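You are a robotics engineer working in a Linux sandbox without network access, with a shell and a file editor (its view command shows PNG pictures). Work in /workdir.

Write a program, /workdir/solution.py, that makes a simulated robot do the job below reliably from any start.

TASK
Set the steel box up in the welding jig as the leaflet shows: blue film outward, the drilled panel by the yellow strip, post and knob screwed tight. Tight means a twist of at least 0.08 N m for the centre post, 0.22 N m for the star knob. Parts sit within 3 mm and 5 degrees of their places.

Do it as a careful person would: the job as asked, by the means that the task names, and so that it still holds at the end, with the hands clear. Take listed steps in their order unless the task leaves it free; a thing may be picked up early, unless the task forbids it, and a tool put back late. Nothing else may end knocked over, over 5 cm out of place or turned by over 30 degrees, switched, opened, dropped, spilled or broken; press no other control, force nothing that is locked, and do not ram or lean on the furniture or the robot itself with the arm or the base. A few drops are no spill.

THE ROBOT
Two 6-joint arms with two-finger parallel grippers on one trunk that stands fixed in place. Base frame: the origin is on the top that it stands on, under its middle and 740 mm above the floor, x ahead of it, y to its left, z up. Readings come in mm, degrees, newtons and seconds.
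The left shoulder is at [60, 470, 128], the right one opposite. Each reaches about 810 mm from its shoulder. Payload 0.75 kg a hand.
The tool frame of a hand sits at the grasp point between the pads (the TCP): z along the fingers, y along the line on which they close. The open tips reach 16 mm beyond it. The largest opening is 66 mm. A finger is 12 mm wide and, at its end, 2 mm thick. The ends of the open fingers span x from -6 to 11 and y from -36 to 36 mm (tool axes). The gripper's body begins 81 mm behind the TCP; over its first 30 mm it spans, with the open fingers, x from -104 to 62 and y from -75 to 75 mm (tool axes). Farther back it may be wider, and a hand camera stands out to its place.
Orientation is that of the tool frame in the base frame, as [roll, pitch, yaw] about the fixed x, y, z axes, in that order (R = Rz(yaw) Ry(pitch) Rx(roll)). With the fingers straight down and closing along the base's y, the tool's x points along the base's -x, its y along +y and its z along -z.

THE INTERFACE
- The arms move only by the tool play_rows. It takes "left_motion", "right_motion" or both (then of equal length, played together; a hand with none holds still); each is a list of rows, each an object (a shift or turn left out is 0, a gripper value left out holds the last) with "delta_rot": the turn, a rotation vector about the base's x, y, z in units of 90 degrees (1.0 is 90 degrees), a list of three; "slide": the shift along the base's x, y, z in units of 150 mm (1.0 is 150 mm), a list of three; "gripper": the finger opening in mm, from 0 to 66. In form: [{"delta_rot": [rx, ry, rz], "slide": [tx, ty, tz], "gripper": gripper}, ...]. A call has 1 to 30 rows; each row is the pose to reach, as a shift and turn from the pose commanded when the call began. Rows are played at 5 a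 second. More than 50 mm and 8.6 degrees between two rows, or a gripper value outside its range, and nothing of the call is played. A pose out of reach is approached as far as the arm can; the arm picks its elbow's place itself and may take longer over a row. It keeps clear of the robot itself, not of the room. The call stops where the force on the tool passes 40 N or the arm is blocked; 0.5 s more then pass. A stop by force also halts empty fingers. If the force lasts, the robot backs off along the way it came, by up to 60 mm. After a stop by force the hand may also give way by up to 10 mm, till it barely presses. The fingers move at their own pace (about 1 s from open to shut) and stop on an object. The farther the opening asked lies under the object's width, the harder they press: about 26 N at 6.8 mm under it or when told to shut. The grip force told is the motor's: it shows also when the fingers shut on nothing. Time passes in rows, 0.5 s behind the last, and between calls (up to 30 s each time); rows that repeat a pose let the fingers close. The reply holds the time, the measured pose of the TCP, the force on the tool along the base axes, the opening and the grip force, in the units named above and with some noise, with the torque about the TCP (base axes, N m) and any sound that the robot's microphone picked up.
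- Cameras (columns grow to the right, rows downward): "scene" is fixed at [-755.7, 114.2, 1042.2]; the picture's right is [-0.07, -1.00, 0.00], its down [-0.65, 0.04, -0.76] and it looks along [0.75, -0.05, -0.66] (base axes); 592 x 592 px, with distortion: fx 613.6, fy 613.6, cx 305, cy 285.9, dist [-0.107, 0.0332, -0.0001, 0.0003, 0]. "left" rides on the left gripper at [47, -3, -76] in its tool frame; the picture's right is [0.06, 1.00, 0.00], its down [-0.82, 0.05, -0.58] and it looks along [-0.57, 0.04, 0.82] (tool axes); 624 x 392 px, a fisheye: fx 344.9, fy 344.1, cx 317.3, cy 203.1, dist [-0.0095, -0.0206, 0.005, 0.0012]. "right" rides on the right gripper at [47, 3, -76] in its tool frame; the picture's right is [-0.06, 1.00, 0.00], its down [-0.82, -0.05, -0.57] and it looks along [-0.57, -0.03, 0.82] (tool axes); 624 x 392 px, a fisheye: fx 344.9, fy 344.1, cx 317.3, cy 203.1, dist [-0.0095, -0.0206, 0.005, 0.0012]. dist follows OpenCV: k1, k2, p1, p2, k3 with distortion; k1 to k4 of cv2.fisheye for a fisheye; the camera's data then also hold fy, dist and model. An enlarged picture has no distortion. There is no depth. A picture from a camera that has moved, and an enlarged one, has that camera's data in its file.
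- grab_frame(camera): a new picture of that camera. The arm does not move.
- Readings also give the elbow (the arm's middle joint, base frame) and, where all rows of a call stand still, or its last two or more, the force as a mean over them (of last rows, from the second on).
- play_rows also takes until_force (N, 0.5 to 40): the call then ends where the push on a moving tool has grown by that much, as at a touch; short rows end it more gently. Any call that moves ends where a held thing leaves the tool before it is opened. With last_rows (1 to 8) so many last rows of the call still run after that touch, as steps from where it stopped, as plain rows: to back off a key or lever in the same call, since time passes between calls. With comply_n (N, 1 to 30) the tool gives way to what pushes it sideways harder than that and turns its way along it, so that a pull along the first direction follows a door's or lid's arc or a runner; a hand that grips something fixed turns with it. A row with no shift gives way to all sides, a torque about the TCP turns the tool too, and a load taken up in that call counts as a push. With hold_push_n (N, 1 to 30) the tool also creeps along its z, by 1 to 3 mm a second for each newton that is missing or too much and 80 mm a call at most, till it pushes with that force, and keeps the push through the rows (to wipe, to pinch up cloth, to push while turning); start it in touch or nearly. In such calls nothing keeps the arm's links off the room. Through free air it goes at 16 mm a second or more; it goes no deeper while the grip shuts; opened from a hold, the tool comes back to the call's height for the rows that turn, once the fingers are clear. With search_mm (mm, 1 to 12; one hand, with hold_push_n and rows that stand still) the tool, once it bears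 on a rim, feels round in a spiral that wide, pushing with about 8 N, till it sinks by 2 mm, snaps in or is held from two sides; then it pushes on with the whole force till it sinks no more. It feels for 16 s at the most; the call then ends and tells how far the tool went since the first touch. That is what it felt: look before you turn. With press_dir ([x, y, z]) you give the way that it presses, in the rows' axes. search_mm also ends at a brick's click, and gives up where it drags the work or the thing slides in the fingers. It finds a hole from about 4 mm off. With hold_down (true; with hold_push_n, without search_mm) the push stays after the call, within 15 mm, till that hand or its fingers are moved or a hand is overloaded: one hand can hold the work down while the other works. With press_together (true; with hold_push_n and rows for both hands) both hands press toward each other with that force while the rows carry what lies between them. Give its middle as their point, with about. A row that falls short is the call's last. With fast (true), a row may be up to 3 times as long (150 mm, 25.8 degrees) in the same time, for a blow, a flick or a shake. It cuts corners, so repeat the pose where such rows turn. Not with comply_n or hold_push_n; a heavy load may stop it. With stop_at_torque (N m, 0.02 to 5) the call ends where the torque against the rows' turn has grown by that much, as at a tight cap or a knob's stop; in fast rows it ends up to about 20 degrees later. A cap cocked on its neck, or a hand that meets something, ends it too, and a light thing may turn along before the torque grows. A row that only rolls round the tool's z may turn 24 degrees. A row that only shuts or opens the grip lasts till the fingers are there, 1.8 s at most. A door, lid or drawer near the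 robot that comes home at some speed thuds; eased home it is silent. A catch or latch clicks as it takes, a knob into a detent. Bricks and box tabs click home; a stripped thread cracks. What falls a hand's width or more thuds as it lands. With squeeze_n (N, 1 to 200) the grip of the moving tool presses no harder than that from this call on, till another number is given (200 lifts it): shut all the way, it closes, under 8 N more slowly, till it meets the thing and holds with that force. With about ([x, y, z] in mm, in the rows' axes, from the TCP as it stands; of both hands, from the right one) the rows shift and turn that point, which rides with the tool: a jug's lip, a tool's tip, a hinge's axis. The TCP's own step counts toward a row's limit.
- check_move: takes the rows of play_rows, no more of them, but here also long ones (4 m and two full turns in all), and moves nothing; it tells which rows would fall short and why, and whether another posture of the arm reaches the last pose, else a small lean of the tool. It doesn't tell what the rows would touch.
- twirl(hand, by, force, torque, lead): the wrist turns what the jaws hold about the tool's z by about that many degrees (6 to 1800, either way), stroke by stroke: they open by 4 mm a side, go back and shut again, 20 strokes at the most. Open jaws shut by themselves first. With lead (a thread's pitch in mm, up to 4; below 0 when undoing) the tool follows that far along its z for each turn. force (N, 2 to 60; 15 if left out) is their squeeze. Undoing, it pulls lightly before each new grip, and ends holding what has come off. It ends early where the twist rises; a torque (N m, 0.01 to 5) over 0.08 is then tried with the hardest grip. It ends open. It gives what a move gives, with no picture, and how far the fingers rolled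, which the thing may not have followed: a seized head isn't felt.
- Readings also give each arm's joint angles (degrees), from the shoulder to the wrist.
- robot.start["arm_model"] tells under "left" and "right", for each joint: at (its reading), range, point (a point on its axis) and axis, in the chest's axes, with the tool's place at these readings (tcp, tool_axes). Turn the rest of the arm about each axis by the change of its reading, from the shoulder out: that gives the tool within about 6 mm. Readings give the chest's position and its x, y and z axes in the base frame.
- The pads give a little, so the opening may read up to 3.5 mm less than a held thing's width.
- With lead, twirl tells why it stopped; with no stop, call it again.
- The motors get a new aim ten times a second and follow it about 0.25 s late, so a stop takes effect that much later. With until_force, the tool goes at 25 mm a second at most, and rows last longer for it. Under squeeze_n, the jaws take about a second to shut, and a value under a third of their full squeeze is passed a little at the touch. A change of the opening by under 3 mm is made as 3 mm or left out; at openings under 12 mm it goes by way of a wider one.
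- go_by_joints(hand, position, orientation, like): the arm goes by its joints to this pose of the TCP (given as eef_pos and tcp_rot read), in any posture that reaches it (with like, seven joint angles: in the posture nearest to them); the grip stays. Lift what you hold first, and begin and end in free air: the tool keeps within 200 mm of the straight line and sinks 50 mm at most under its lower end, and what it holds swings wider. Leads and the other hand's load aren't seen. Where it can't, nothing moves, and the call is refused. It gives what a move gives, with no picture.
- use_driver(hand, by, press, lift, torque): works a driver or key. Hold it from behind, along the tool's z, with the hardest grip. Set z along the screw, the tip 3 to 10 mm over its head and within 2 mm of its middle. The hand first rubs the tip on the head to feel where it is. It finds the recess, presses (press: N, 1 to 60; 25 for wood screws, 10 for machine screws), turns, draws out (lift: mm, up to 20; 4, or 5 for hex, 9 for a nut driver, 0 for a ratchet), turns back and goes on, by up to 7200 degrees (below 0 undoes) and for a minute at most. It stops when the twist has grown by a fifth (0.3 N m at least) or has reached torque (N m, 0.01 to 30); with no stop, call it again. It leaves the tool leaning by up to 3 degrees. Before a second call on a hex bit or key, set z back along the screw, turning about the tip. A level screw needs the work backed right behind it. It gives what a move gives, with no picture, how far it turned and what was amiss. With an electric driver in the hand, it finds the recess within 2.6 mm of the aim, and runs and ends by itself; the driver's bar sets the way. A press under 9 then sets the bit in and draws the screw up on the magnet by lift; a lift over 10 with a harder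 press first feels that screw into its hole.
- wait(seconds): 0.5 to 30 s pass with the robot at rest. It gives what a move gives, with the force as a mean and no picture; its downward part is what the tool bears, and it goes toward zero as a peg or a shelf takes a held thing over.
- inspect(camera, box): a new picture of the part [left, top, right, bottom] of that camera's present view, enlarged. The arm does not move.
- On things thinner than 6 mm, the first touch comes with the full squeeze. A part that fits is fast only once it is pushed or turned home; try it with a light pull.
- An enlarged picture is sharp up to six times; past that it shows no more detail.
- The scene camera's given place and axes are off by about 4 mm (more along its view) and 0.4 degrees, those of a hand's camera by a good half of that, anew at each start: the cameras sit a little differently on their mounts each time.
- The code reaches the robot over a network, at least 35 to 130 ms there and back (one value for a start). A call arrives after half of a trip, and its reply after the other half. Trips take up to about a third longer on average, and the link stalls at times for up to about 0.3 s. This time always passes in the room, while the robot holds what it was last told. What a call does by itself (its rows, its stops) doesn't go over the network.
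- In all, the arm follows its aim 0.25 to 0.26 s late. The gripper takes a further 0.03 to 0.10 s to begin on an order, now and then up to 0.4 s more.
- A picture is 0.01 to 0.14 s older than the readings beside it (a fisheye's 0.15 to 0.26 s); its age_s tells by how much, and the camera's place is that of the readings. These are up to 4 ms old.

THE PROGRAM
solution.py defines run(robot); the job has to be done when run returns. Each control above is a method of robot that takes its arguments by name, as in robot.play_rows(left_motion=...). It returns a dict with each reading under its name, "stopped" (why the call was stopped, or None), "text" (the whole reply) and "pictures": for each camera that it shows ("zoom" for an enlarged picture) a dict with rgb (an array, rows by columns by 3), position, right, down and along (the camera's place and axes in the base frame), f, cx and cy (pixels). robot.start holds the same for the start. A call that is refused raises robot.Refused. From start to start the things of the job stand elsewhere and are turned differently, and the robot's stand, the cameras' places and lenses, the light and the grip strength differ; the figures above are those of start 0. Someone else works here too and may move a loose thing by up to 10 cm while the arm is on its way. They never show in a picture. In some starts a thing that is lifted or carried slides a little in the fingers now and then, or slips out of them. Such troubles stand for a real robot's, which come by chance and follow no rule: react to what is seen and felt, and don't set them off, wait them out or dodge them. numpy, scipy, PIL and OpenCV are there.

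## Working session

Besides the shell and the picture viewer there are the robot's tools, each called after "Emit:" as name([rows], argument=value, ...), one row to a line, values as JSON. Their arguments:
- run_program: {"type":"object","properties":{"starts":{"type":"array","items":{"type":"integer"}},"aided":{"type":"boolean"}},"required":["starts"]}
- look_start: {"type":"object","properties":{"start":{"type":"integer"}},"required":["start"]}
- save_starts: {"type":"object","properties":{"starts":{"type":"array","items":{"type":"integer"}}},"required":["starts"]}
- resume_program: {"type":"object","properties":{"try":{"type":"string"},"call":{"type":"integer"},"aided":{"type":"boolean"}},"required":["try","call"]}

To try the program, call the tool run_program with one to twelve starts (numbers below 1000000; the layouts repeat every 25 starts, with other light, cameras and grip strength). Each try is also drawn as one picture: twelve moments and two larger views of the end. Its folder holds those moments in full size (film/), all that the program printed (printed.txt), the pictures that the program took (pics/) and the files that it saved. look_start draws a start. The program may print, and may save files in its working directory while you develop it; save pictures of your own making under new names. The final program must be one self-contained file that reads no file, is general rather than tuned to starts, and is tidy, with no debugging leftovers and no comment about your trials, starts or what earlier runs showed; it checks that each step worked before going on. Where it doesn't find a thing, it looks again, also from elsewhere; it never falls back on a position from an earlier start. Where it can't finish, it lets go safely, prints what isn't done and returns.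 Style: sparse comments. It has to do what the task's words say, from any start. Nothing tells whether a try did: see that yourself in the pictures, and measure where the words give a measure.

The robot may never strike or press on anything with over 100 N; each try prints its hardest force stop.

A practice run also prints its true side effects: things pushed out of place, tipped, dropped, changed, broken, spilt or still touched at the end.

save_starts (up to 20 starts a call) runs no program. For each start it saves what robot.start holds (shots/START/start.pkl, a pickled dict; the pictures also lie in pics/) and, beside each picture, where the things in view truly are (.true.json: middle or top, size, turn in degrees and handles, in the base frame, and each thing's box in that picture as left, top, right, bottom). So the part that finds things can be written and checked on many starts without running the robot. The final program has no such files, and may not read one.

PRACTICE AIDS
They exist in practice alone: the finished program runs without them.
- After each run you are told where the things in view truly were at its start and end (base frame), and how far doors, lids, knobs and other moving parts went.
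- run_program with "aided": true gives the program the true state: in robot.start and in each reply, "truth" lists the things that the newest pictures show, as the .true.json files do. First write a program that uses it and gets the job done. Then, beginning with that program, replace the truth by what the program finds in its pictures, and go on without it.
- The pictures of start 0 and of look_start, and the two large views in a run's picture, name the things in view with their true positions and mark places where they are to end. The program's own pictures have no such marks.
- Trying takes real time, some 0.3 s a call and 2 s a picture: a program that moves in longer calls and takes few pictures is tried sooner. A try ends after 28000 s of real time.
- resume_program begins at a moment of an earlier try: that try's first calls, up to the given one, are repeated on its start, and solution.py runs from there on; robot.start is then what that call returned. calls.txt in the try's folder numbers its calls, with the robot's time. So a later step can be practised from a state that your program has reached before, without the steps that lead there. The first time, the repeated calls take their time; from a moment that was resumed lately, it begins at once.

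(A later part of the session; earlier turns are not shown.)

```bash
cd /workdir && cat src/g_arm.py src/b_kin.py src/f_calib.py
```

```text
class Trouble(Exception):
    """A step did not work."""


class Arm:
    """One arm, steered in joint space with its droop and friction taken into account."""

    DROOP = vec(0, 0.16, 0.16, 0.75, 0.5, 0)
    BAND = vec(0.27, 0.19, 0.45, 0.08, 0.08, 0)
    SCATTER = vec(0.14, 0.16, 0.2, 0.1, 0.1, 0.1)
    LEEWAY = vec(0.15, 1, 1, 1.5, 1.5, 0.6)

    def __init__(self, robot, side):
        self.robot, self.side = robot, side
        self.shoulder = vec(*robot.start["arm_model"][side]["point"][0][:2], 0) + vec(*robot.start["chest position"])
        self.model = Calibration(self.shoulder)
        self.load, self.lens = 0.0, None
        self.note(robot.start)
        self.guess_aim()

    def note(self, reply):
        self.reply = reply
        said = {k[len(self.side) + 1:]: v for k, v in reply.items() if k.startswith(self.side + "_")}
        self.read = pose(said["eef_pos"], Rotation.from_euler("xyz", said["tcp_rot"], degrees=True).as_matrix())
        self.angles, self.opening = said["joint angles"], said["opening"]
        self.force = said["force"] + Z * 9.81 * self.load
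        self.twist = -float(self.read[:3, 2] @ said["moment"])
        self.q = backward(self.read, self.shoulder, clamp=True)

    def guess_aim(self):
        """Estimate the commanded pose, after a call that moved it by itself."""
        self.bias, self.way, self.goal = np.zeros(6), np.zeros(6), self.q
        self.aim, self.sure = self.command(self.q, 0), False

    def fix_aim(self):
        """In free air, give the robot a commanded pose that is known exactly."""
        if not self.sure:
            self.guess_aim()
            try:
                self.note(self.robot.go_by_joints(
                    hand=self.side, position=self.aim[:3, 3].tolist(), like=self.angles,
                    orientation=Rotation.from_matrix(self.aim[:3, :3]).as_euler("xyz", degrees=True).tolist()))
                self.sure = not self.reply["stopped"]
            except self.robot.Refused:
                pass

    @property
    def T(self):
        return self.model.tool(self.q, self.load)

    def joints(self, T):
        q = self.model.joints(T, self.load)
        if slack(q) < -1.5:
            raise Trouble("a pose is out of reach")
        return q

    def command(self, q, way):
        band = self.BAND + vec(0, 0.075, 0, 0, 0, 0) * abs(self.model.torques(q, self.load))
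        return forward(q - self.DROOP * self.model.torques(q, 1.4 * self.load) - self.bias + way * band, self.shoulder)

    def rows(self, aims):
        rows, last = [], 0 * Z
        for T in aims:
            turn = rotvec(T[:3, :3] @ self.aim[:3, :3].T)
            last = min(turn, turn - 360 * unit(turn), key=lambda r: norm(r - last))
            rows.append({"slide": ((T[:3, 3] - self.aim[:3, 3]) / 150).tolist(), "delta_rot": (last / 90).tolist()})
        return rows

    def send(self, aims, grip=None, **options):
        """Play commanded poses; False if the robot stopped them."""
        steps, last = [], self.aim
        for T in aims:
            far, turn = gap(T, last)
            n = max(1, math.ceil(far / 49), math.ceil(turn / 8.5))
            steps += [blend(last, T, (i + 1) / n) for i in range(n)]
            last = T
        for i in range(0, len(steps), 30):
            rows = self.rows(steps[i:i + 30])
            if grip is not None:
                for row in rows:
                    row["gripper"] = float(np.clip(grip, 0, 66))
            try:
                self.note(self.robot.play_rows(**{self.side + "_motion": rows}, **options))
            except self.robot.Refused as refusal:
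                say('REFUSED', refusal, loud=True)  #dev
                return False
            self.aim = steps[i + len(rows) - 1]
            if self.reply["stopped"] or "out of reach" in self.reply["text"]:
                self.guess_aim()
                return False
        return True

    def allows(self, corners):
        """Whether the robot would go through these postures without meeting itself."""
        n = 28 // len(corners)
        path = [q for a, b in zip([self.q] + corners, corners) for q in np.linspace(a, b, n + 1)[1:]]
        rows = self.rows([self.command(q, 0) for q in path])
        try:
            text = self.robot.check_move(**{self.side + "_motion": rows})["text"]
            if "fall short" in text: say('CHECK', text[:300], *corners)  #dev
            return "fall short" not in text
        except self.robot.Refused:
            return True

    def follow(self, path, grip=None, learn=0.0, exact=False, rest=1, **options):
        """Go through these readings, one a row; a share of what is missed corrects the later commands."""
        aims, last, start = [], self.goal, self.goal
        for q in path:
            self.way = np.where(np.abs(q - last) > 0.02, np.sign(q - last), self.way)
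            aims.append(self.command(q, self.way))
            last = q
        # The robot passes over very small changes of the command; a slight roll makes it take them up.
        aims += [aims[-1] @ pose(R=rz(1.2))] * exact + aims[-1:] * rest
        self.goal = last
        if not self.send(aims, grip, **options):
            return False
        moved = (np.abs(last - start) > 0.02) | (np.arange(6) > 2)
        # An almost straight elbow comes to rest anywhere, and its neighbours make up for it.
        miss = self.q - last
        miss += miss[2] * np.clip(1.5 - last[2] / 40, 0, 1) * vec(0, 0.5, -1, 0, 0.5 * math.cos(math.radians(last[3])), 0)
        self.bias = np.clip(self.bias + learn * moved * miss, -self.LEEWAY, self.LEEWAY)
        return gap(self.read, forward(last, self.shoulder))[0] < 30

    def miss(self, T, point):
        now = self.T
        return np.concatenate([apply(T, point) - apply(now, point), rotvec(T[:3, :3] @ now[:3, :3].T)])

    def nudge(self, T, point, within, rows=1, free=True):
        """A small step toward a pose that stirs as few joints as will do, since each that moves adds scatter."""
        joints, now = self.model.frames(self.q, np.zeros(6))
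        axes = np.array([R @ axis for (_, R), axis in zip(joints, AXES)])
        J = np.hstack([np.radians(np.cross(axes, apply(now, point) - [p for p, _ in joints])), axes]).T
        J, miss = J / vec(*within)[:, None], self.miss(T, point) / within
        options = []
        for k in range(56, 64):
            stirred = k >> np.arange(6) & 1
            used = J * stirred
            step = np.linalg.solve(used.T @ used + 0.2 * np.eye(6), used.T @ miss)
            options.append((norm(miss - J @ step) ** 2 + norm(used * self.SCATTER) ** 2, k, step, stirred))
        step, stirred = min(options)[2:]
        self.way = np.sign(step)
        self.goal = np.where(stirred, self.q, np.clip(self.goal, self.q - 0.1, self.q + 0.1))
        path = [self.goal + step * (i + 1) / rows for i in range(rows)]
        return self.follow(path, learn=0.5 * free, exact=rows == 1)

    def creep(self, T, point, within):
        """A short stroke toward a pose; False if something holds the point back."""
        start = apply(self.T, point)
        if not self.nudge(T, point, within, rows=2, free=False):
            raise Trouble("the arm was stopped")
        meant = apply(self.model.tool(self.goal, self.load), point)
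        way = unit(meant - start)
        say('creep', (meant - apply(self.T, point)) @ way, -self.force @ way, self.miss(T, point))  #dev
        return (meant - apply(self.T, point)) @ way < 2.8 or -self.force @ way < 6.5

    def settle(self, T, point=0 * Z, within=(0.4, 0.4, 1.2, 0.8, 0.8, 0.6), tries=7):
        """Bring a point of the tool to its place within so many mm and degrees."""
        for k in range(tries):
            miss = np.abs(self.miss(T, point) / within)
            if max(norm(miss[:2]), miss.max()) < 1 + 0.1 * k:
                break
            far, turn = gap(self.T, T)
            if not (self.line(T) if far > 7 or turn > 1.5 else self.nudge(T, point, within)):
                raise Trouble("the arm was stopped")

    def line(self, T, step=12.0, **options):
        start = self.T
        far, turn = gap(start, T)
        n = max(1, math.ceil(far / step), math.ceil(turn / 6))
        self.goal = self.q
        return self.follow([self.joints(blend(start, T, (i + 1) / n)) for i in range(n)], **options)

    def sweep(self, corners, grip=None, pace=1.0):
        """Go from corner to corner in joint space, easing in and out."""
        path, last = [], self.q
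        for q in corners:
            poses = [forward(last + (q - last) * s, self.shoulder) for s in np.linspace(0, 1, 7)]
            rows = 6 * max(max(far / 44, turn / 8) for far, turn in map(gap, poses, poses[1:])) / pace
            if rows > 0.05:
                speed = np.concatenate([[0.4], np.ones(max(0, math.ceil(rows - 0.8))), [0.4]])
                path += [last + (q - last) * s for s in np.cumsum(speed) / speed.sum()]
            last = q
        self.goal, self.bias = self.q, self.bias * 0.7
        if not self.follow(path or [last], grip, rest=2):
            raise Trouble("the arm was stopped on its way")

    def grip(self, opening, squeeze=200):
        self.send([self.aim] * 3, opening, squeeze_n=squeeze)
        return self.opening

    @property
    def rolled(self):
        return backward(self.aim, self.shoulder, clamp=True)[5]

    def roll(self, to, **options):
        """Turn the last joint alone; False if the robot stopped it."""
        turn = to - self.rolled
        n = math.ceil(abs(turn) / 8.4)
        self.goal = vec(*self.goal[:5], to)
        return self.send([self.aim @ pose(R=rz(turn * min(1, (i + 1) / n))) for i in range(n + 1)], **options)

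    def mean_twist(self, count=3):
        """The torque with which the hand turns what it holds clockwise."""
        twists = []
        for _ in range(count):
            self.note(self.robot.wait(seconds=0.5))
            twists.append(self.twist)
        return float(np.mean(twists))

    def look(self, centre=None, radius=0.0):
        """A picture from the hand, enlarged round a ball if one is given."""
        if centre is None:
            view = View(self.robot.grab_frame(camera=self.side)["pictures"][self.side])
        else:
            wide = self.lens
            p = apply(inv(self.T @ self.model.camera(wide.given)), centre)
            half = float(np.clip(wide.f[0] * radius / norm(p), 52, 190))
            c = np.clip(wide.pixels(p), half, vec(wide.w, wide.h) - half - 1)
            box = [int(v) for v in (*(c - half), *(c + half))]
            view = View(self.robot.inspect(camera=self.side, box=box)["pictures"]["zoom"])
        view.given = inv(self.read) @ view.T
        if self.lens:
            view.given[:3, 3] = self.lens.given[:3, 3]
        view.q, view.tool = self.q, self.T
        view.T = view.tool @ self.model.camera(view.given)
        view.mask_fingers(view.tool, self.opening + 1.2 * (self.load > 0))
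        if centre is None:
            self.lens = view
        return view


UPPER, FORE, HAND = 305.85, 300.0, 199.7
CRANK = 11.23
# The first two joints are held to where the arm clears its own base.
LOW = vec(-76, -45, 17, -175, 8, -175)
HIGH = vec(62, 70 + CRANK, 178 - CRANK, 175, 126, 175)
AXES = (Z, Y, Y, Z, Y, Z)
LINKS = (0, UPPER, FORE, 0, 0, HAND)


def chain(q, shoulder):
    """Joint points, joint axes and the tool's pose."""
    R, p, points, axes = np.eye(3), shoulder, [], []
    for a, axis, length in zip(q, AXES, LINKS):
        points.append(p)
        axes.append(R @ axis)
        R = R @ rot(axis * a)
        p = p + R[:, 2] * length
    return np.array(points), np.array(axes), pose(p, R)


def forward(q, shoulder):
    return chain(q, shoulder)[2]


def backward(T, shoulder, clamp=False):
    """Elbow-up joint angles for a tool pose, or None where it is too far."""
    w = T[:3, 3] - HAND * T[:3, 2] - shoulder
    d = float(np.clip(norm(w), 60, UPPER + FORE - 0.5))
    if d != norm(w) and not clamp:
        return None
    bend = math.degrees(math.acos((d * d - UPPER ** 2 - FORE ** 2) / (2 * UPPER * FORE)))
    lift = angle(w, Z) - math.degrees(math.acos((d * d + UPPER ** 2 - FORE ** 2) / (2 * UPPER * d)))
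    M = (rz(heading(w)) @ rot(Y * (lift + bend))).T @ T[:3, :3]
    return vec(heading(w), lift, bend, heading(M[:, 2]), angle(M[:, 2], Z), heading((-M[2, 0], M[2, 1])))


def slack(q):
    return -1e3 if q is None else float(np.minimum(q - LOW, HIGH - q).min())


def downward(yaw, lean=0.0, toward=0.0):
    """Tool axes with the camera looking along yaw and the fingers leaning toward a heading."""
    return rot(rz(toward) @ Y * -lean) @ rz(yaw) @ np.diag([-1.0, 1.0, -1.0])


class Calibration:
    """How the true hand departs from the pose that the motors read, learned from sights of the jig."""

    SAG = vec(0, 0, 0.03, 0, 0, 0)
    # Each joint's tilt (6 x 3), its sag (6), the tool's shift (3), the camera's tilt (3), the jig's x, y and yaw.
    SPREAD = vec(.3, .4, .3, .2, .4, .2, .2, .5, .2, .3, .3, 3.5, .3, 3.5, .3, .3, .3, 3.5,
                 .01, .03, .05, .35, .35, .01, 1.3, 1, 1.5, .25, .25, .25, 30, 30, 6)
    FLOOR = np.diag(vec(.15, .15, .2, .06, .06, .05) ** 2)

    def __init__(self, shoulder):
        self.shoulder = shoulder
        self.x = np.zeros(len(self.SPREAD))
        self.mount = np.zeros(3)
        self.origin = np.eye(4)
        self.sights = []

    def torques(self, q, load):
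        points, axes, T = chain(q, self.shoulder)
        masses = ((1, 0.8, points[1] + 0.65 * (points[2] - points[1])),
                  (2, 0.75, points[2] + 0.63 * (points[3] - points[2])),
                  (5, 0.7, apply(T, (-13, 0, -118))), (5, load, apply(T, (0, 0, 20))))
        total = np.zeros(6)
        for last, kg, p in masses:
            d = p - points[:last + 1]
            total[:last + 1] += 0.00981 * kg * (d[:, 0] * axes[:last + 1, 1] - d[:, 1] * axes[:last + 1, 0])
        return total

    def frames(self, q, torques):
        R, p, joints = np.eye(3), self.shoulder, []
        for j, a in enumerate(q + (self.SAG + self.x[18:24]) * torques):
            R = R @ rot(self.x[3 * j:3 * j + 3])
            joints.append((p, R))
            R = R @ rot(AXES[j] * a)
            p = p + R[:, 2] * LINKS[j]
        return joints, pose(p + R @ self.x[24:27], R)

    def tool(self, q, load):
        return self.frames(q, self.torques(q, load))[1]

    def joints(self, T, load):
        """The readings at which the true tool has this pose."""
        read = T
        for _ in range(3):
            q = backward(read, self.shoulder, clamp=True)
            read = forward(q, self.shoulder) @ inv(self.tool(q, load)) @ T
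        return backward(read, self.shoulder)

    def camera(self, given):
        """The camera's pose in the tool's frame."""
        return turned(shifted(given, self.mount), rot(self.x[27:30]), Z * TIPS)

    def jig(self):
        return turned(shifted(self.origin, vec(*self.x[30:32], 0)), rz(self.x[32]))

    def learn(self, q, load, view, fit):
        weight = np.linalg.inv(2 * np.linalg.inv(fit.info + 1e-4 * np.eye(6)) + self.FLOOR)
        self.sights.append((q, self.torques(q, load), view.given, inv(view.T) @ fit.T, weight))
        for _ in range(3):
            info, pull = np.diag(self.SPREAD ** -2), -self.x * self.SPREAD ** -2
            for sight in self.sights:
                miss, J = self.linearise(*sight[:4])
                weight = sight[4]
                if len(self.sights) > 8:
                    weight = weight / (1 + miss @ weight @ miss / 40)
                info += J.T @ weight @ J
                pull -= J.T @ weight @ miss
            self.x += np.linalg.solve(info, pull)

    def linearise(self, q, torques, given, seen):
        joints, tool = self.frames(q, torques)
        T, jig = tool @ self.camera(given) @ seen, self.jig()

        def spin(p, axes):
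            return np.hstack([np.radians(np.cross(axes, T[:3, 3] - p)), axes])

        def slide(axes):
            return np.hstack([axes, 0 * axes])

        rows = [spin(p, R.T) for p, R in joints]
        rows += [spin(p, (R @ axis)[None]) * t for (p, R), axis, t in zip(joints, AXES, torques)]
        rows += [slide(tool[:3, :3].T), spin(apply(tool, Z * TIPS), tool[:3, :3].T),
                 -slide(np.eye(3)[:2]), -spin(jig[:3, 3], Z[None])]
        return deviation(T, jig), np.kron(np.eye(2), jig[:3, :3].T) @ np.vstack(rows).T
```

```bash
cd /workdir && cat src/i_world.py src/d_things.py
```

```text
def loft(sections, step):
    """Points on the skin of a body given as rectangles (z, x0, x1, y0, y1), with its first end."""
    points = []
    for a, b in zip(sections, sections[1:]):
        for z, x0, x1, y0, y1 in np.linspace(a, b, 1 + math.ceil(abs(a[0] - b[0]) / step)):
            x, y = np.meshgrid(np.linspace(x0, x1, 1 + math.ceil((x1 - x0) / step)),
                               np.linspace(y0, y1, 1 + math.ceil((y1 - y0) / step)))
            skin = np.ones(x.shape, bool)
            skin[1:-1, 1:-1] = not points
            points.append(np.stack([x[skin], y[skin], 0 * x[skin] + z], 1))
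    return np.vstack(points)


def with_radius(P, r):
    return np.hstack([P, np.full((len(P), 1), r)])


FINGER = np.vstack([loft([(16, -3, 7.2, 0, 2), (-2, -9, 13, 1.5, 10)], 4.5),
                    loft([(-7, -11, 15, 2, 12.5), (-38, -22, 26, 4, 27), (-66, -20, 22, 5, 27)], 9)])
PALM = np.vstack([loft([(-73, -27, 27, -78, 78), (-105, -30, 30, -78, 78)], 10),
                  loft([(-115, -30, 30, -30, 30), (-170, -35, 35, -35, 35)], 18),
                  loft([(-81, -104, -55, -24, 24), (-135, -104, -55, -24, 24)], 12),
                  loft([(-105, -45, -35, -15, 15), (-135, -45, -35, -15, 15)], 10),
                  loft([(-71, 48, 55, -12, 9), (-83, 39, 63, -12, 9), (-98, 30, 52, -12, 9)], 7)])
NIMBLE = 5.0


@functools.lru_cache(64)
def hand_points(opening, give=0.0):
    """Balls that make up the hand; the fingers may come nearer to things than the rest."""
    finger = FINGER + Y * opening / 2
    return np.vstack([with_radius(np.vstack([finger, finger * (1, -1, 1)]), -NIMBLE), with_radius(PALM, -give)])


class World:
    """What is known to stand on the table."""

    def __init__(self, arm):
        self.arm = arm
        trunk, foot, (x, y) = Shape(), Shape(), arm.shoulder[:2]
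        trunk.drums += [(0, 0, 50, 0, 110), (0, 0, 28, 0, 1100)]
        foot.drums += [(x, y, 105, 0, 25), (x, y, 62, 0, 150)]
        self.trunk, self.foot = Thing("trunk", trunk, T=np.eye(4)), Thing("foot", foot, T=np.eye(4))
        self.jig, self.leaflet = Thing("jig", make_jig()), Thing("leaflet", make_leaflet())
        self.rack, self.board = Thing("panel rack", make_rack()), Thing("peg board", make_board(), "tan")
        self.post, self.cover, self.knob = new_post(), new_cover(), new_knob()
        self.ring = new_disc("purge ring", "ochre", 0.1, 21, 10.45, 14)
        self.washer = new_disc("washer", "white", 0.02, 15, 5.85, 10)
        self.blocks = [new_block() for _ in range(4)]
        self.drilled, self.plain = new_panel("drilled panel", 75, True), new_panel("long panel", 75)
        self.short = [new_panel("short panel", 50) for _ in range(2)]
        self.panels = [self.drilled, self.plain] + self.short
        self.parts = [self.post, self.ring, *self.blocks, *self.panels, self.cover, self.washer, self.knob]
        self.ground = [vec(x, y), vec(x, -y)]

    def known(self, *skip):
        things = [self.trunk, self.jig, self.leaflet, self.rack, self.board] + self.parts
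        return [t for t in things if t.T is not None and t not in skip]

    def stack(self, base):
        """The jig or the rack, with the parts in it."""
        return [base] + [p for p in self.parts if p.base is base]

    def group(self, base):
        return Group([(t.shape, inv(base.T) @ t.T) for t in self.stack(base)])

    def move(self, base, T):
        D = T @ inv(base.T)
        for thing in self.stack(base):
            thing.T = D @ thing.T

    def lose(self, thing):
        thing.last, thing.T, thing.base, thing.relaid = thing.T, None, None, False

    def free_slots(self):
        taken = [apply(inv(self.rack.T), p.centre)[0] for p in self.stack(self.rack)[1:]]
        return [pose((x, 0, 10), rz(90)) for x in RACK_SLOTS if all(abs(x - t) > 20 for t in taken)]

    def obstacles(self, *skip):
        return Obstacles(self.known(*skip), self.foot)

    def surroundings(self, part):
        """Everything, with the table at the height at which a part is seen to lie on it."""
        low = part.lowest(part.T)
        return Obstacles(self.known(), self.foot, low * (abs(low) < 2.5))

    def screens(self, *skip):
        return [(t.shape, t.T) for t in self.known(*skip) + [self.foot]]

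    def tops(self, thing):
        """What a thing may come to lie on, with the heights."""
        tops = [(self.board, 12.0), (self.jig, FEET + PLATE)] + [(self.cover, FEET + PLATE + 77)] * bool(self.cover.base)
        return [(base, top) for base, top in tops if base.T is not None and base is not thing]

    def levels(self, spot, thing):
        """The heights of what a thing near this spot may lie on."""
        levels = [0.0]
        for base, top in self.tops(thing):
            beyond = (np.abs(apply(inv(base.T), spot)) - base.skin.max(0))[:2].max()
            levels = levels * int(beyond > -25) + [top] * int(beyond < 15)
        return levels

    def bare_spots(self, part):
        """A few handy places with much room, between things that were seen on the table."""
        table, obstacles = cv2.convexHull(np.float32(self.ground)), self.obstacles(part)
        options, spots = [], []
        for distance, bearing in itertools.product(range(270, 601, 30), range(-82, 41, 4)):
            spot = self.arm.shoulder * (1, 1, 0) + rz(bearing) @ X * distance
            room = obstacles.distance(vec(*spot[:2], 15, 0.7 * part.radius)[None], table=False, limit=110)
            if room > 12 and cv2.pointPolygonTest(table, (float(spot[0]), float(spot[1])), True) > 0:
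                options.append((abs(distance - 390) / 5 + max(0, -45 - bearing) - room, spot))
        for _, spot in sorted(options, key=lambda o: o[0]):
            spots += [spot] * all(norm(spot - other) > 80 for other in spots)
        return spots[:3]


class Obstacles:
    def __init__(self, things, foot, table=0.0):
        self.table = table
        frames, halves, rounds = [], [], []
        for thing in things + [foot]:
            for T, half, is_round in thing.shape.solids:
                frames.append(thing.T @ T)
                halves.append(half)
                rounds.append(is_round)
        frames = np.array(frames)
        self.R, self.centre, self.half, self.round = frames[:, :3, :3], frames[:, :3, 3], np.array(halves), np.array(rounds)
        self.extent = (np.abs(self.R) @ self.half[..., None])[..., 0]
        self.foreign = np.arange(len(frames)) < len(frames) - len(foot.shape.drums)

    def distance(self, balls, table=True, among=True, limit=40.0):
        """The least gap between the balls and anything else, up to a limit."""
        P, r = balls[:, :3], balls[:, 3]
        least = min(limit, float((P[:, 2] - r).min()) - self.table) if table else limit
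        reach = self.extent + limit + r.max()
        near = ((self.centre - reach < P.max(0)) & (self.centre + reach > P.min(0))).all(1) & among
        for k in np.flatnonzero(near):
            close = (np.abs(P - self.centre[k]) < reach[k]).all(1)
            if close.any():
                Q = np.abs((P[close] - self.centre[k]) @ self.R[k])
                if self.round[k]:
                    Q = np.stack([np.hypot(Q[:, 0], Q[:, 1]), 0 * Q[:, 0], Q[:, 2]], 1)
                Q -= self.half[k]
                d = np.linalg.norm(np.maximum(Q, 0), axis=1) + np.minimum(Q.max(1), 0)
                least = min(least, float((d - r[close]).min()))
        return least

    def around(self, T, balls, **options):
        return self.distance(np.hstack([apply(T, balls[:, :3]), balls[:, 3:]]), **options)

    def around_arm(self, q, shoulder):
        points = chain(q, shoulder)[0]
        links = [with_radius(np.linspace(points[1], points[2], 9)[2:], 42),
                 with_radius(np.linspace(points[2], points[3], 9), 48)]
        return self.distance(np.vstack(links), among=self.foreign)


def raised(T, height, shoulder):
    """The pose at least so high, drawn in where the arm is too short for it."""
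    T = shifted(T, Z * max(0.0, height - T[2, 3]))
    w = T[:3, 3] - HAND * T[:3, 2] - shoulder
    room = math.sqrt(max(585 ** 2 - w[2] ** 2, 0))
    return shifted(T, -unit(w * (1, 1, 0)) * max(0.0, norm(w[:2]) - room))


def route(arm, obstacles, start, end, balls, margin=14.0):
    """Corners in joint space of a free way between two postures, or None. It also keeps over any low stray thing."""
    def clearance(q):
        T = arm.model.tool(q, arm.load)
        return vec(obstacles.around(T, balls), obstacles.around_arm(q, arm.shoulder), apply(T, balls[:, :3])[:, 2].min() - 28)

    def passable(a, b):
        n = math.ceil(max(np.abs(b - a) * (0.55, 0.55, 0.45, 0.25, 0.25, 0.15)))
        first, last = clearance(a) - 1, clearance(b) - 1
        return all((clearance(a + (b - a) * s) >= np.minimum(margin, np.minimum(first + 4 * n * s, last + 4 * n * (1 - s)))).all()
                   for s in np.random.default_rng(0).permutation(np.linspace(0, 1, n + 2)[1:-1]))

    def over(q, height):
        return backward(raised(forward(q, arm.shoulder), height, arm.shoulder), arm.shoulder)

    def hub(q, height):
        middle = backward(pose(arm.shoulder * (1, 1, 0) + (320, 0, height), downward(0)), arm.shoulder)
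        return vec(q[0], *middle[1:5], q[5])

    ways = [[]]
    for height in (110, 140, 175, 215, 260, 330):
        a, b = over(start, height), over(end, height)
        ways += [[b], [a], [a, b]]
    for height in (215, 260, 330):
        a, b = over(start, height), over(end, height)
        ways += [[a, hub(start, height), b], [a, hub(end, height), b], [a, hub(start, height), hub(end, height), b],
                 [hub(start, height), hub(end, height)]]
    for way in ways:
        if all(slack(q) > min(1, slack(start), slack(end)) - 0.5 for q in way):
            corners = [start] + [q for q in way if min(norm(q - start), norm(q - end)) > 0.01] + [end]
            if all(clearance(q).min() >= margin for q in corners[1:-1]) and all(map(passable, corners, corners[1:])):
                return corners[1:]
    return None


ANY_WAY = range(0, 360, 15)
UPRIGHT, ON_SIDE, ON_END, OVERTURNED = np.eye(3), rot(X * 90), rot(Y * 90), rot(X * 180)


class Thing:
    """Rests are the ways a thing can lie, the handiest first, each with the turn after which it looks the same again."""

    def __init__(self, name, shape, colour=None, rests=((UPRIGHT, 180),), T=None):
        self.name, self.shape, self.colour, self.rests, self.T = name, shape, colour, rests, T
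        self.base, self.last, self.relaid = None, None, False
        self.skin = shape.skin(6.0)
        self.middle = (self.skin.min(0) + self.skin.max(0)) / 2
        self.radius = float(np.linalg.norm(self.skin - self.middle, axis=1).max())

    @property
    def centre(self):
        return apply(self.T, self.middle)

    @property
    def propped(self):
        return min(abs(angle(self.T[:3, 2], Z) - angle(R[:, 2], Z)) for R, _ in self.rests) > 3

    def lowest(self, T):
        return float(apply(T, self.skin)[:, 2].min())

    def lying(self, R, place, level=0.0):
        """The pose with these axes in which the thing touches a level, with its middle over a place."""
        return pose((*(place[:2] - (R @ self.middle)[:2]), level - (self.skin @ R[2]).min()), R)


Grip = collections.namedtuple("Grip", "G width play cost")


class Handle:
    """Two faces to pinch, with the tips so deep past their middle. The cost says how much less sure than others the hold is."""

    def __init__(self, middle, across, width, depth, cost=0.0, flips=(1,), play=2.5):
        self.middle, self.across, self.depth, self.flips = vec(*middle), across, depth, flips
        self.width, self.cost, self.play = width, cost, play

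    def grips(self, step):
        """Holds from all directions square to the closing line; G is the tool's pose in the part's frame."""
        turns = Rotation.from_rotvec(np.outer(np.arange(0, 360, step), self.across), degrees=True).as_matrix()
        for flip in self.flips:
            for R in turns @ np.stack([np.cross(flip * self.across, Z), flip * self.across, Z], 1):
                yield Grip(pose(self.middle - R @ (PAD, 0, TIPS - self.depth), R), self.width, self.play, self.cost)


class Part(Thing):
    def __init__(self, name, shape, colour, mass, handles, rests, spins=(0,)):
        super().__init__(name, shape, colour, rests)
        self.mass, self.handles = mass, handles
        self.spins = [pose(R=rz(a)) for a in spins]

    @property
    def rest(self):
        """The number of the rest that is most like its pose."""
        return int(np.argmin([min(angle((self.T @ S)[2, :3], R[2]) for S in self.spins) for R, _ in self.rests]))

    def grips(self, step, worst):
        return [grip for handle in self.handles if handle.cost < worst for grip in handle.grips(step)]


def new_post():
    handles = [Handle((0, 0, 56), Y, 16, 9), Handle((0, 0, 50), Y, 16, 3.5, 1)]
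    return Part("centre post", make_post(), "grey", 0.13, handles, [(UPRIGHT, 1), (ON_END, 360)], ANY_WAY)


def new_disc(name, colour, mass, outer, mouth, height):
    handles = [Handle((0, 0, height / 2 + 1 + rise), Y, 2 * outer, 4, 0.3 * rise) for rise in range(4)]
    handles += [Handle((0, 0, height - rise), Y, 2 * outer, 2, 3) for rise in (1, 2.5)]
    return Part(name, make_disc(outer, mouth, height), colour, mass, handles, [(UPRIGHT, 1)], ANY_WAY)


def new_block():
    both = (1, -1)
    handles = [Handle((0, -11.5, 19.5), Y, 18, 6, 0, both), Handle((0, -11.5, 22), Y, 18, 6, 0.5, both),
               Handle((0, -6, 12), X, 56, 7, 1.5, both), Handle((0, -11.5, 17), X, 56, 7, 1.5, both),
               Handle((0, -8, 6), X, 56, 4, 1.9, both), Handle((0, 0, 5), Y, 41, 3, 1.9, both)]
    # Near an end, or askew so that the block turns as the fingers shut.
    handles += [Handle((x, -11.5, 22), rz(skew) @ Y, 18, 6, 2 + abs(x) / 15 + abs(skew) / 8, both, 2.5 + abs(skew) / 2)
                for x in (0, -15, 15) for skew in (0, -12, 12, -24, 24)]
    rests = [UPRIGHT, ON_SIDE, ON_END, ON_END.T, OVERTURNED, rot(X * -142)]
    return Part("slotted block", make_block(), "red", 0.09, handles, [(R, 360) for R in rests])


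def new_panel(name, half, drilled=False):
    handles = [Handle((x, 0, 63), Y, 2, 8, abs(x) / 20, (1, -1)) for x in (0, -20, 20)]
    return Part(name, make_panel(half, drilled), "blue", half * 0.0022, handles, [(ON_SIDE, 180)])


def new_cover():
    handles = [Handle((0, 0, 19.5 + rise), rz(a) @ Y, 24, 7, cost) for a in ANY_WAY for rise, cost in ((0, 0), (3, 0.5), (5, 2))]
    return Part("cover", make_cover(), "grey", 0.36, handles, [(UPRIGHT, 180)], (0, 180))


def new_knob():
    handles = [Handle((0, 0, 17.5), X, 40, 6), Handle((0, 0, 17.5), Y, 33.5, 6, 1), Handle((0, 0, 15.5), X, 40, 3, 1)]
    rests = [(UPRIGHT, 60), (rot(X * 55.5), 360), (ON_SIDE, 360), (OVERTURNED, 60)]
    return Part("star knob", make_knob(), "black", 0.04, handles, rests, range(0, 360, 60))
```

```bash
cd /workdir && cat src/d_parts.py && ls runs | tail -8 && grep -n "cover" runs/029_start5/say.txt | head -60
```

```text
FEET, PLATE = 4.0, 12.0
TIPS, PAD = 16.0, 2.2
PINS = vec(97.0, 72.0)
RACK_SLOTS = (-69, -23, 23, 69)


def rectangle(x, y, centre=(0, 0)):
    return np.array([(-x, -y), (x, -y), (x, y), (-x, y)]) + centre


def make_jig():
    s = Shape(3.0)
    s.box((-128.85, -103.7, 0), (128.85, 103.7, PLATE), foot=False)
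    s.loop(rectangle(110.35, 7.25, (0, -96.15)), PLATE + 0.2)
    s.step = 1.8
    for a, b in ((1, 1), (1, -1), (-1, 1), (-1, -1)):
        s.rod(a * 119, b * 94, 4.85, PLATE, PLATE + 3.7)
        for x, y in ((a * 16, b * PINS[1]), (a * PINS[0], b * 16)):
            s.rod(x, y, 4, PLATE, PLATE + 12.5, (True, False))
            s.circle((x, y, PLATE + 15.85), 2.55)
        foot = rectangle(6.8, 6.8, (a * 82.5, b * 57.45))
        s.prism(foot, PLATE, PLATE + 12, ends=(True, False))
        s.boxes.append((vec(*foot[0], PLATE), vec(*foot[2], PLATE + 14)))
        s.loop(rectangle(5.1, 5.1, (a * 83.5, b * 58.45)), PLATE + 17.95)
    s.circle((0, 0, PLATE + 11), 3)
    return s


def make_hand(opening):
    s = Shape()
    y = opening / 2
    s.boxes += [(vec(-8, -y - 8, -5), vec(12, y + 8, 16)), (vec(-22, -y - 27, -73), vec(26, y + 27, -5)),
                (vec(-30, -78, -105), vec(30, 78, -73)), (vec(-104, -25, -135), vec(63, 25, -75)),
                (vec(-40, -40, -240), vec(40, 40, -105))]
    return s


def make_fingertips(opening):
    s = Shape()
    for k in (1, -1):
        y = k * opening / 2
        for s.step, a, b in ((0.7, (6.7, y, 16), (-2.4, y, 16)), (0.15, (7.2, y + k * 0.25, 16), (7.2, y + k, 16)),
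                             (1.5, (-3.45, y + k * 0.15, 14.2), (-9.5, y + k * 1.8, -5.6))):
            s.line(a, b, -Z)
    return s


def make_block():
    s = Shape(2.0)
    s.prism([(-20.5, 0), (20.5, 0), (20.5, 10), (-2.5, 10), (-2.5, 28), (-8.35, 28), (-10.15, 24.5), (-10.15, 5),
             (-12.85, 5), (-12.85, 24.5), (-14.65, 28), (-20.5, 28)], -28, 28, (Y, Z, X))
    s.boxes += [(vec(-28, y0, 0), vec(28, y1, z)) for y0, y1, z in (
        (-20.5, 20.5, 5), (-10.1, 20.5, 10), (-20.5, -14.65, 28), (-8.35, -2.5, 28), (-15, -12.9, 24), (-10.1, -8, 24))]
    for x in (-16, 16):
        s.circle((x, 9.55, 10), 4.5)
        s.circle((x, 9.55, 0), 4.5, -Z)
    return s


def make_post():
    s = Shape(2.0, True)
    s.rod(0, 0, 8, 0.5, 70.7, (True, False))
    s.rod(0, 0, 3.92, 72.5, 115.5, (False, False))
    s.step = 0.8
    s.circle((0, 0, 72.5), 6.4)
    s.circle((0, 0, 115.5), 3.92, Z, 1)
    s.circle((0, 0, 116.8), 2.93)
    return s


def make_disc(outer, mouth, height):
    s = Shape(1.2, True)
    s.rod(0, 0, outer, 0.65, height - 0.65, (False, False))
    for level, face in ((0, -Z), (height, Z)):
        s.circle(Z * level - 0.3 * face, outer - 0.3, face, 1)
        s.circle(Z * level, mouth, face)
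    return s


def make_knob():
    s = Shape(1.2)
    radii = 18.1 + 1.9 * np.cos(np.radians(np.arange(0, 360, 4)) * 6)
    s.prism(radial(radii - 0.3), 11.5, 23.7)
    s.walls.append((radial(radii), 12.3, 23))
    s.rod(0, 0, 9.55, 0, 11.2, (True, False))
    s.circle((0, 0, 0), 5.8, -Z)
    s.drums += [(0, 0, 15.8, 11.5, 23.7)] + [(x, y, 4.3, 11.5, 23.7) for x, y in radial(np.full(6, 15.3))]
    return s


def make_cover():
    s = Shape(2.5)
    s.box((-77.2, -55.5, 8), (77.2, 55.5, 9.9))
    for side in (-1, 1):
        s.line((-77, side * 55.5, 0), (77, side * 55.5, 0), Y * side)
        s.boxes.append((vec(-77, side * 54.5 - 1, 0), vec(77, side * 54.5 + 1, 8)))
    s.step = 1.0
    s.rod(0, 0, 11.85, 9.9, 29.9)
    s.circle((0, 0, 30.2), 6.1)
    return s


def make_panel(half, drilled=False):
    """The blue film faces +y."""
    s = Shape(2.5)
    s.box((-half, -1, 0), (half, 1, 70))
    s.loop(rectangle(27.5, half - 7.7, (35, 0)), 1, (Z, X, Y))
    for x in (-45, 45) * drilled:
        for side in (-1, 1):
            s.circle((x, side, 35), 10, Y * side)
    return s


def make_rack():
    s = Shape(3.0)
    s.box((-90, -40, 0), (90, 40, 10))
    for x in RACK_SLOTS:
        for rib in (x - 6.5, x + 6.5):
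            s.box((rib - 4.3, -40, 10), (rib + 4.3, 40, 28), foot=False)
    return s


def make_board():
    s = Shape(3.0)
    s.box((-100, -32, 0), (100, 32, 12))
    return s


def make_leaflet():
    """A sheet that leans back on its stand; the print faces -y."""
    s = Shape(8.0)
    face = pose((0, -22, 132), rot(X * 60))
    s.loop(rectangle(210, 150) + (0, face[:3, 1] @ face[:3, 3]), face[:3, 2] @ face[:3, 3], face[:3, :3].T)
    s.slabs += [(face @ pose(-2 * Z), vec(210, 151, 2)), (pose((0, 70, 130)), vec(210, 26, 130))]
    s.boxes.append((vec(-210, -92, 0), vec(210, 96, 4)))
    return s
028_start3
028_start5
029_start0
029_start11
029_start14
029_start17
029_start3
029_start5
39:57 v17 found cover(233,-120,15.1 t1 y165)
338:676 v85 plan cover(233,-120,15.1 t1 y165) cost 3.2 width 24 opening 40 lean 15  [-70.4 61.1 37.5 -14.3 68.2 -138.9]
340:684 v86 review cover(233,-120,15.1 t1 y165) 0.81 182 [0.2 0.4 -4.6 -0.9 -0.1 0.1]
348:705 v87 in hand cover 0.80 195 [-0.7 -0.4 0.5 0.1 1.2 0.1]
350:712 v88 in hand cover 0.77 173 [-0.1 0.2 -0.2 0.1 -0.7 -0.2]
354:725 v89 in hand cover 0.76 158 [0.2 -0.4 -0.1 -0.3 -0.4 0.1]
367:740 v90 in hand cover 0.80 178 [0.1 0.7 0.1 0.5 4.0 -0.2]
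369:740 v90 TROUBLE the cover does not go home
370:743 v90 recover 23.70 True
371:746 v91 in hand cover 0.75 186 [-0.1 0.0 -0.0 -0.0 -0.0 -0.1]
374:749 v92 in hand cover 0.74 183 [0.1 -0.1 0.1 0.0 0.1 -0.1]
376:756 v93 in hand cover 0.75 187 [-0.1 0.0 -0.0 -0.0 -0.0 0.0]
381:764 v94 in hand cover 0.77 177 [-0.0 -0.1 -0.0 0.1 -0.0 0.1]
394:781 v95 in hand cover 0.78 166 [-0.8 0.3 0.3 0.3 4.4 -0.5]
396:781 v95 TROUBLE the cover does not go home
397:784 v95 recover 23.70 True
398:787 v96 in hand cover 0.68 168 [-0.6 0.2 -0.1 0.2 0.1 -0.2]
400:820 v97 in hand cover 0.79 195 [0.5 -0.4 -0.0 -0.4 -0.3 0.2]
404:831 v97 plan cover(193,9,12.5 t1 y120) cost 2.5 width 24 opening 40 lean 7  [-70.6 40.5 74.7 -12.3 62.2 -108.6]
406:   TRUTH top cover [183.0 0.0 15.0] y119 t0
407:836 v98 review cover(193,9,12.5 t1 y120) 0.83 208 [-0.7 -0.0 -0.3 -0.5 1.0 0.1]
415:855 v99 in hand cover 0.71 168 [0.3 0.1 -0.0 0.5 -0.0 0.1]
417:859 v100 in hand cover 0.72 169 [-0.0 -0.0 -0.1 -0.0 -0.1 0.0]
422:870 v101 in hand cover 0.81 174 [0.0 -0.0 0.0 -0.0 0.0 0.0]
435:883 v102 in hand cover 0.77 151 [-0.6 -0.3 0.1 -0.5 3.4 0.3]
437:883 v102 TROUBLE the cover does not go home
438:886 v102 recover 23.00 True
439:888 v103 in hand cover 0.76 178 [-0.1 0.1 -0.0 -0.1 -0.0 -0.2]
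442:891 v104 in hand cover 0.71 168 [-0.1 -0.0 0.0 0.1 -0.0 -0.1]
444:899 v105 in hand cover 0.72 171 [0.1 0.1 0.1 0.0 0.0 0.1]
450:914 v106 in hand cover 0.76 168 [-0.1 -0.2 -0.0 -0.0 -0.1 0.1]
461:933 v107 in hand cover 0.75 141 [-0.5 -0.0 0.0 -0.2 2.6 0.1]
463:   TRUTH top cover [315.0 250.0 98.0] y46 t0
466:939 v109 check cover 0.84 546 [-0.4 -1.2 -0.7 0.4 -0.1 0.7] loose 0.83 519 [-0.4 -1.2 -0.9 0.5 -0.1 0.7]
467:939 v109 MOUNTED cover
469:939 v109 recover 33.90 False
540:1126 v130 recover 49.90 False
570:1215 v138 recover 42.90 False
600:1294 v146 recover 55.80 False
633:1384 v154 recover 49.00 False
```

```bash
cd /workdir && cat src/z_dev.py build.py ed.py t38.py
```

```text
import pickle, time, traceback, sys
LOG = []
np.set_printoptions(precision=2, suppress=True, linewidth=200)
_look, _note = Arm.look, Arm.note
TAG = ['']; NOW = [0.0]; CELL = [None]; CALLS = [0]; TRUTH = []
_out = open('say.txt', 'w')
def _fmt(a):
    if isinstance(a, Thing): return a.name + ('(lost)' if a.T is None else '(%.0f,%.0f,%.1f t%.0f y%.0f)' % (*a.centre, angle(a.T[:3, 2], Z), heading(a.T[:3, 0])))
    if isinstance(a, np.ndarray): return '[' + ' '.join('%.1f' % v for v in a.ravel()) + ']'
    if isinstance(a, tuple): return ' '.join(map(_fmt, a))
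    if isinstance(a, float): return '%.2f' % a
    return str(a)
def say(*a, loud=False):
    s = '%.0f v%d ' % (NOW[0], sum(e['kind'] == 'view' for e in LOG) - 1) + _fmt(a)
    _out.write(s + '\n'); _out.flush()
    if loud: print(s)
    c = CELL[0]
    if c is not None:
        for e in LOG[::-1]:
            if e['kind'] == 'view':
                if c.held and e.get('tool') is not None and gap(e['tool'], c.arm.T)[0] < 0.5: c.held.T = c.arm.T @ inv(c.G)
                if abs(e['t'] - NOW[0]) < 0.01 or 'after' not in e: e['after'] = [None if t.T is None else t.T.copy() for t in allthings(c.world)]
                break
def allthings(w): return [w.jig, w.leaflet, w.rack, w.board] + w.parts
def keep(v, tag=None, arm=None):
    c = CELL[0]
    LOG.append(dict(kind='view', tag=tag or TAG[0], rgb=cv2.imencode('.png', v.rgb)[1], T=v.T, f=v.f, c=v.c, dist=v.dist, fisheye=v.fisheye, q=getattr(v, 'q', None), tool=getattr(v, 'tool', None),
                    given=getattr(v, 'given', None), opening=arm and arm.opening, t=NOW[0], load=arm and arm.load, G=c and c.G, held=c and c.held and c.world.parts.index(c.held),
                    before=c and [None if t.T is None else t.T.copy() for t in allthings(c.world)]))
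def _look2(self, *a, **k):
    v = _look(self, *a, **k); keep(v, None, self)
    return v
def _note2(self, r):
    _note(self, r); NOW[0] = r['t']
    if self.side == 'left':
        LOG.append(dict(kind='move', tag=TAG[0], t=r['t'], q=self.q, goal=getattr(self, 'goal', None), way=getattr(self, 'way', None), bias=getattr(self, 'bias', None), load=self.load,
                        T=self.T, F=r.get('left_mean force', r['left_force']), M=r['left_moment'], opening=self.opening, grip=r['left_grip_force'], stopped=r['stopped'], text=r['text']))
        if r['stopped'] or 'out of reach' in r['text'] or 'sound' in r['text'].lower(): say('REPLY', r['stopped'], ' | '.join(l for l in r['text'].splitlines() if not l.startswith(('left', 'right', 'chest', 't:')))[:400])
_send = Arm.send
def _send2(self, *a, **k):
    r = _send(self, *a, **k)
    if self.side == 'left' and LOG[-1]['kind'] == 'move': LOG[-1]['aim'] = self.aim; LOG[-1]['rows'] = len(a[0])
    return r
Arm.look, Arm.note, Arm.send = _look2, _note2, _send2
_init = Scout.__init__
def _init2(self, robot):
    _init(self, robot); CELL[0] = self
Scout.__init__ = _init2
def dump(**k):
    c = CELL[0]
    pickle.dump(dict(log=LOG, x=c.arm.model.x, mount=c.arm.model.mount, jig=c.world.jig.T, end=[t.T for t in allthings(c.world)], **k), open('log.pkl', 'wb'))
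SEEN = []
def _watch(r):
    c = CELL[0]
    for t in r.get('truth', []):
        p = vec(*t['centre']); key = t['name']
        if c and c.held and norm(p - apply(c.arm.T @ inv(c.G), c.held.middle)) < 30 and key.split()[-1] == c.held.name.split()[-1]:
            if TAG[0] != 'screw': TRUTH.append('held %s %s y%.0f t%.0f' % (key, _fmt(p), t['yaw'], t['tilt']))
            continue
        same = [s for s in SEEN if s[0] == key]
        if not any(norm(s[1] - p) < 1.5 and abs(wrap(s[2] - t['yaw'])) < 2 and abs(s[3] - t['tilt']) < 2 for s in same):
            SEEN[:] = [s for s in SEEN if not (s[0] == key and norm(s[1] - p) < 15)] + [(key, p, t['yaw'], t['tilt'])]
            if TAG[0] not in ('calib', ''): _out.write('   TRUTH %s %s y%.0f t%.0f\n' % (key, _fmt(p), t['yaw'], t['tilt']))
    return r
class Spy:
    def __init__(s, robot): s.r = robot
    def __getattr__(s, k):
        a = getattr(s.r, k)
        return (lambda **kw: _watch(a(**kw))) if k in ('grab_frame', 'inspect') else a
_run = run
def run(robot):
    _watch(robot.start); t0 = time.time(); _run(Spy(robot)); print('real %.0f s, sim %.0f s' % (time.time() - t0, NOW[0]))
def truth(c, part):
    r = c.robot.r.grab_frame(camera='left') if 'truth' in c.robot.start else {}
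    return str([(t['centre'], t['yaw'], t['tilt']) for t in r.get('truth', []) if t['name'].split()[-1] == part.name.split()[-1]])
import sys,glob
fs=sorted(glob.glob('/workdir/src/[a-y]_*.py'))
if len(sys.argv)>1: fs+=['/workdir/src/z_dev.py']+[f for f in sys.argv[1:] if f!='dev']
txt=''.join(open(f).read() for f in fs)
if len(sys.argv)==1: txt=''.join(l for l in txt.splitlines(True) if not l.rstrip().endswith('#dev'))
open('/workdir/solution.py','w').write(txt)
compile(open('/workdir/solution.py').read(),'solution.py','exec')
def sub(f,*pairs):
    f='/workdir/'+f if '.py' in f and ('/' in f or f.startswith(('exp','dev','build','t'))) else __import__('glob').glob('/workdir/src/'+f+'*')[0]
    s=open(f).read()
    for a,b in zip(pairs[::2],pairs[1::2]):
        assert a in s,(f,a)
        s=s.replace(a,b)
    open(f,'w').write(s)
def cut(f,a,b,new):
    f=__import__('glob').glob('/workdir/src/'+f+'*')[0]; s=open(f).read(); i=s.index(a); j=s.index(b,i) if b else len(s)
    open(f,'w').write(s[:i]+new+s[j:])
from dev import *
import time
class A:
    shoulder=vec(60,470,128); load=0
def setup(run):
    L=loadlog(run); a=types.SimpleNamespace(shoulder=vec(60,470,128),load=0); a.model=Calibration(a.shoulder); a.model.x=L['x']; a.model.mount=L['mount']
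    w=World(a); vs=[e for e in L['log'] if e['kind']=='view']
    return L,a,w,vs
def at(w,e,key='before'):
    for t,T in zip([w.jig,w.leaflet,w.rack,w.board]+w.parts,e[key]): t.T=T
    w.ground+=[t.centre[:2] for t in w.known()]
def plan(P,part,seat):
    t=time.time()
    def seats():
        yield seat
        yield from P.stopovers(part,part.rest+(not part.relaid))
    for s in P.in_turn(seats):
        c=P.choose(part,s)
        if c:
            k=P.placing(part,c.grip.G,c.grip.width,s,P.world.obstacles(part))[1]
            T=part.T@c.G
            print(part.name,part.centre,'cost %.1f gripcost %.1f w%d o%d lean %d'%(c.cost,c.grip.cost,c.grip.width,c.opening,lean(T)),'bold' if P.manner is BOLD else '','direct' if s is seat else 'stop tilt %d lean %d'%(angle(s.goal(k)[:3,2],Z),lean(s.goal(k)@c.grip.G)),P.arm.model.joints(T,0),'palm %.1f'%apply(T,PALM)[:,2].min(),'%.1fs'%(time.time()-t))
            return None if s is seat else s.goal(k)
    print(part.name,part.centre,'NONE','%.1fs'%(time.time()-t))
def chain_plan(P,part,seat):
    part.relaid=False
    for _ in range(5):
        T=plan(P,part,seat)
        if T is None: return
        part.T=T; part.relaid=True
if __name__=='__main__':
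  for run,name in (('028_start17','washer'),('028_start3','cover'),('028_start5','blocks'),('028_start0','knob'),('028_start1','knob')):
    L,a,w,vs=setup(run); print(run)
    e=[e for e in vs if e['tag']=='centre post'][0]; at(w,e); P=Planner(a,w); jig=w.jig
    seat={'washer':Seat(jig,spun(PLATE+97),(20,)),'cover':Seat(jig,spun(PLATE+67,180),(42,8)),'blocks':Seat(jig,[block_pose(s) for s in range(4)],(16,)),'knob':Seat(jig,spun(PLATE+114),(4,),steepest=3)}[name]
    for part in (w.blocks if name=='blocks' else [getattr(w,name)]):
        chain_plan(P,part,seat); part.T=None
```

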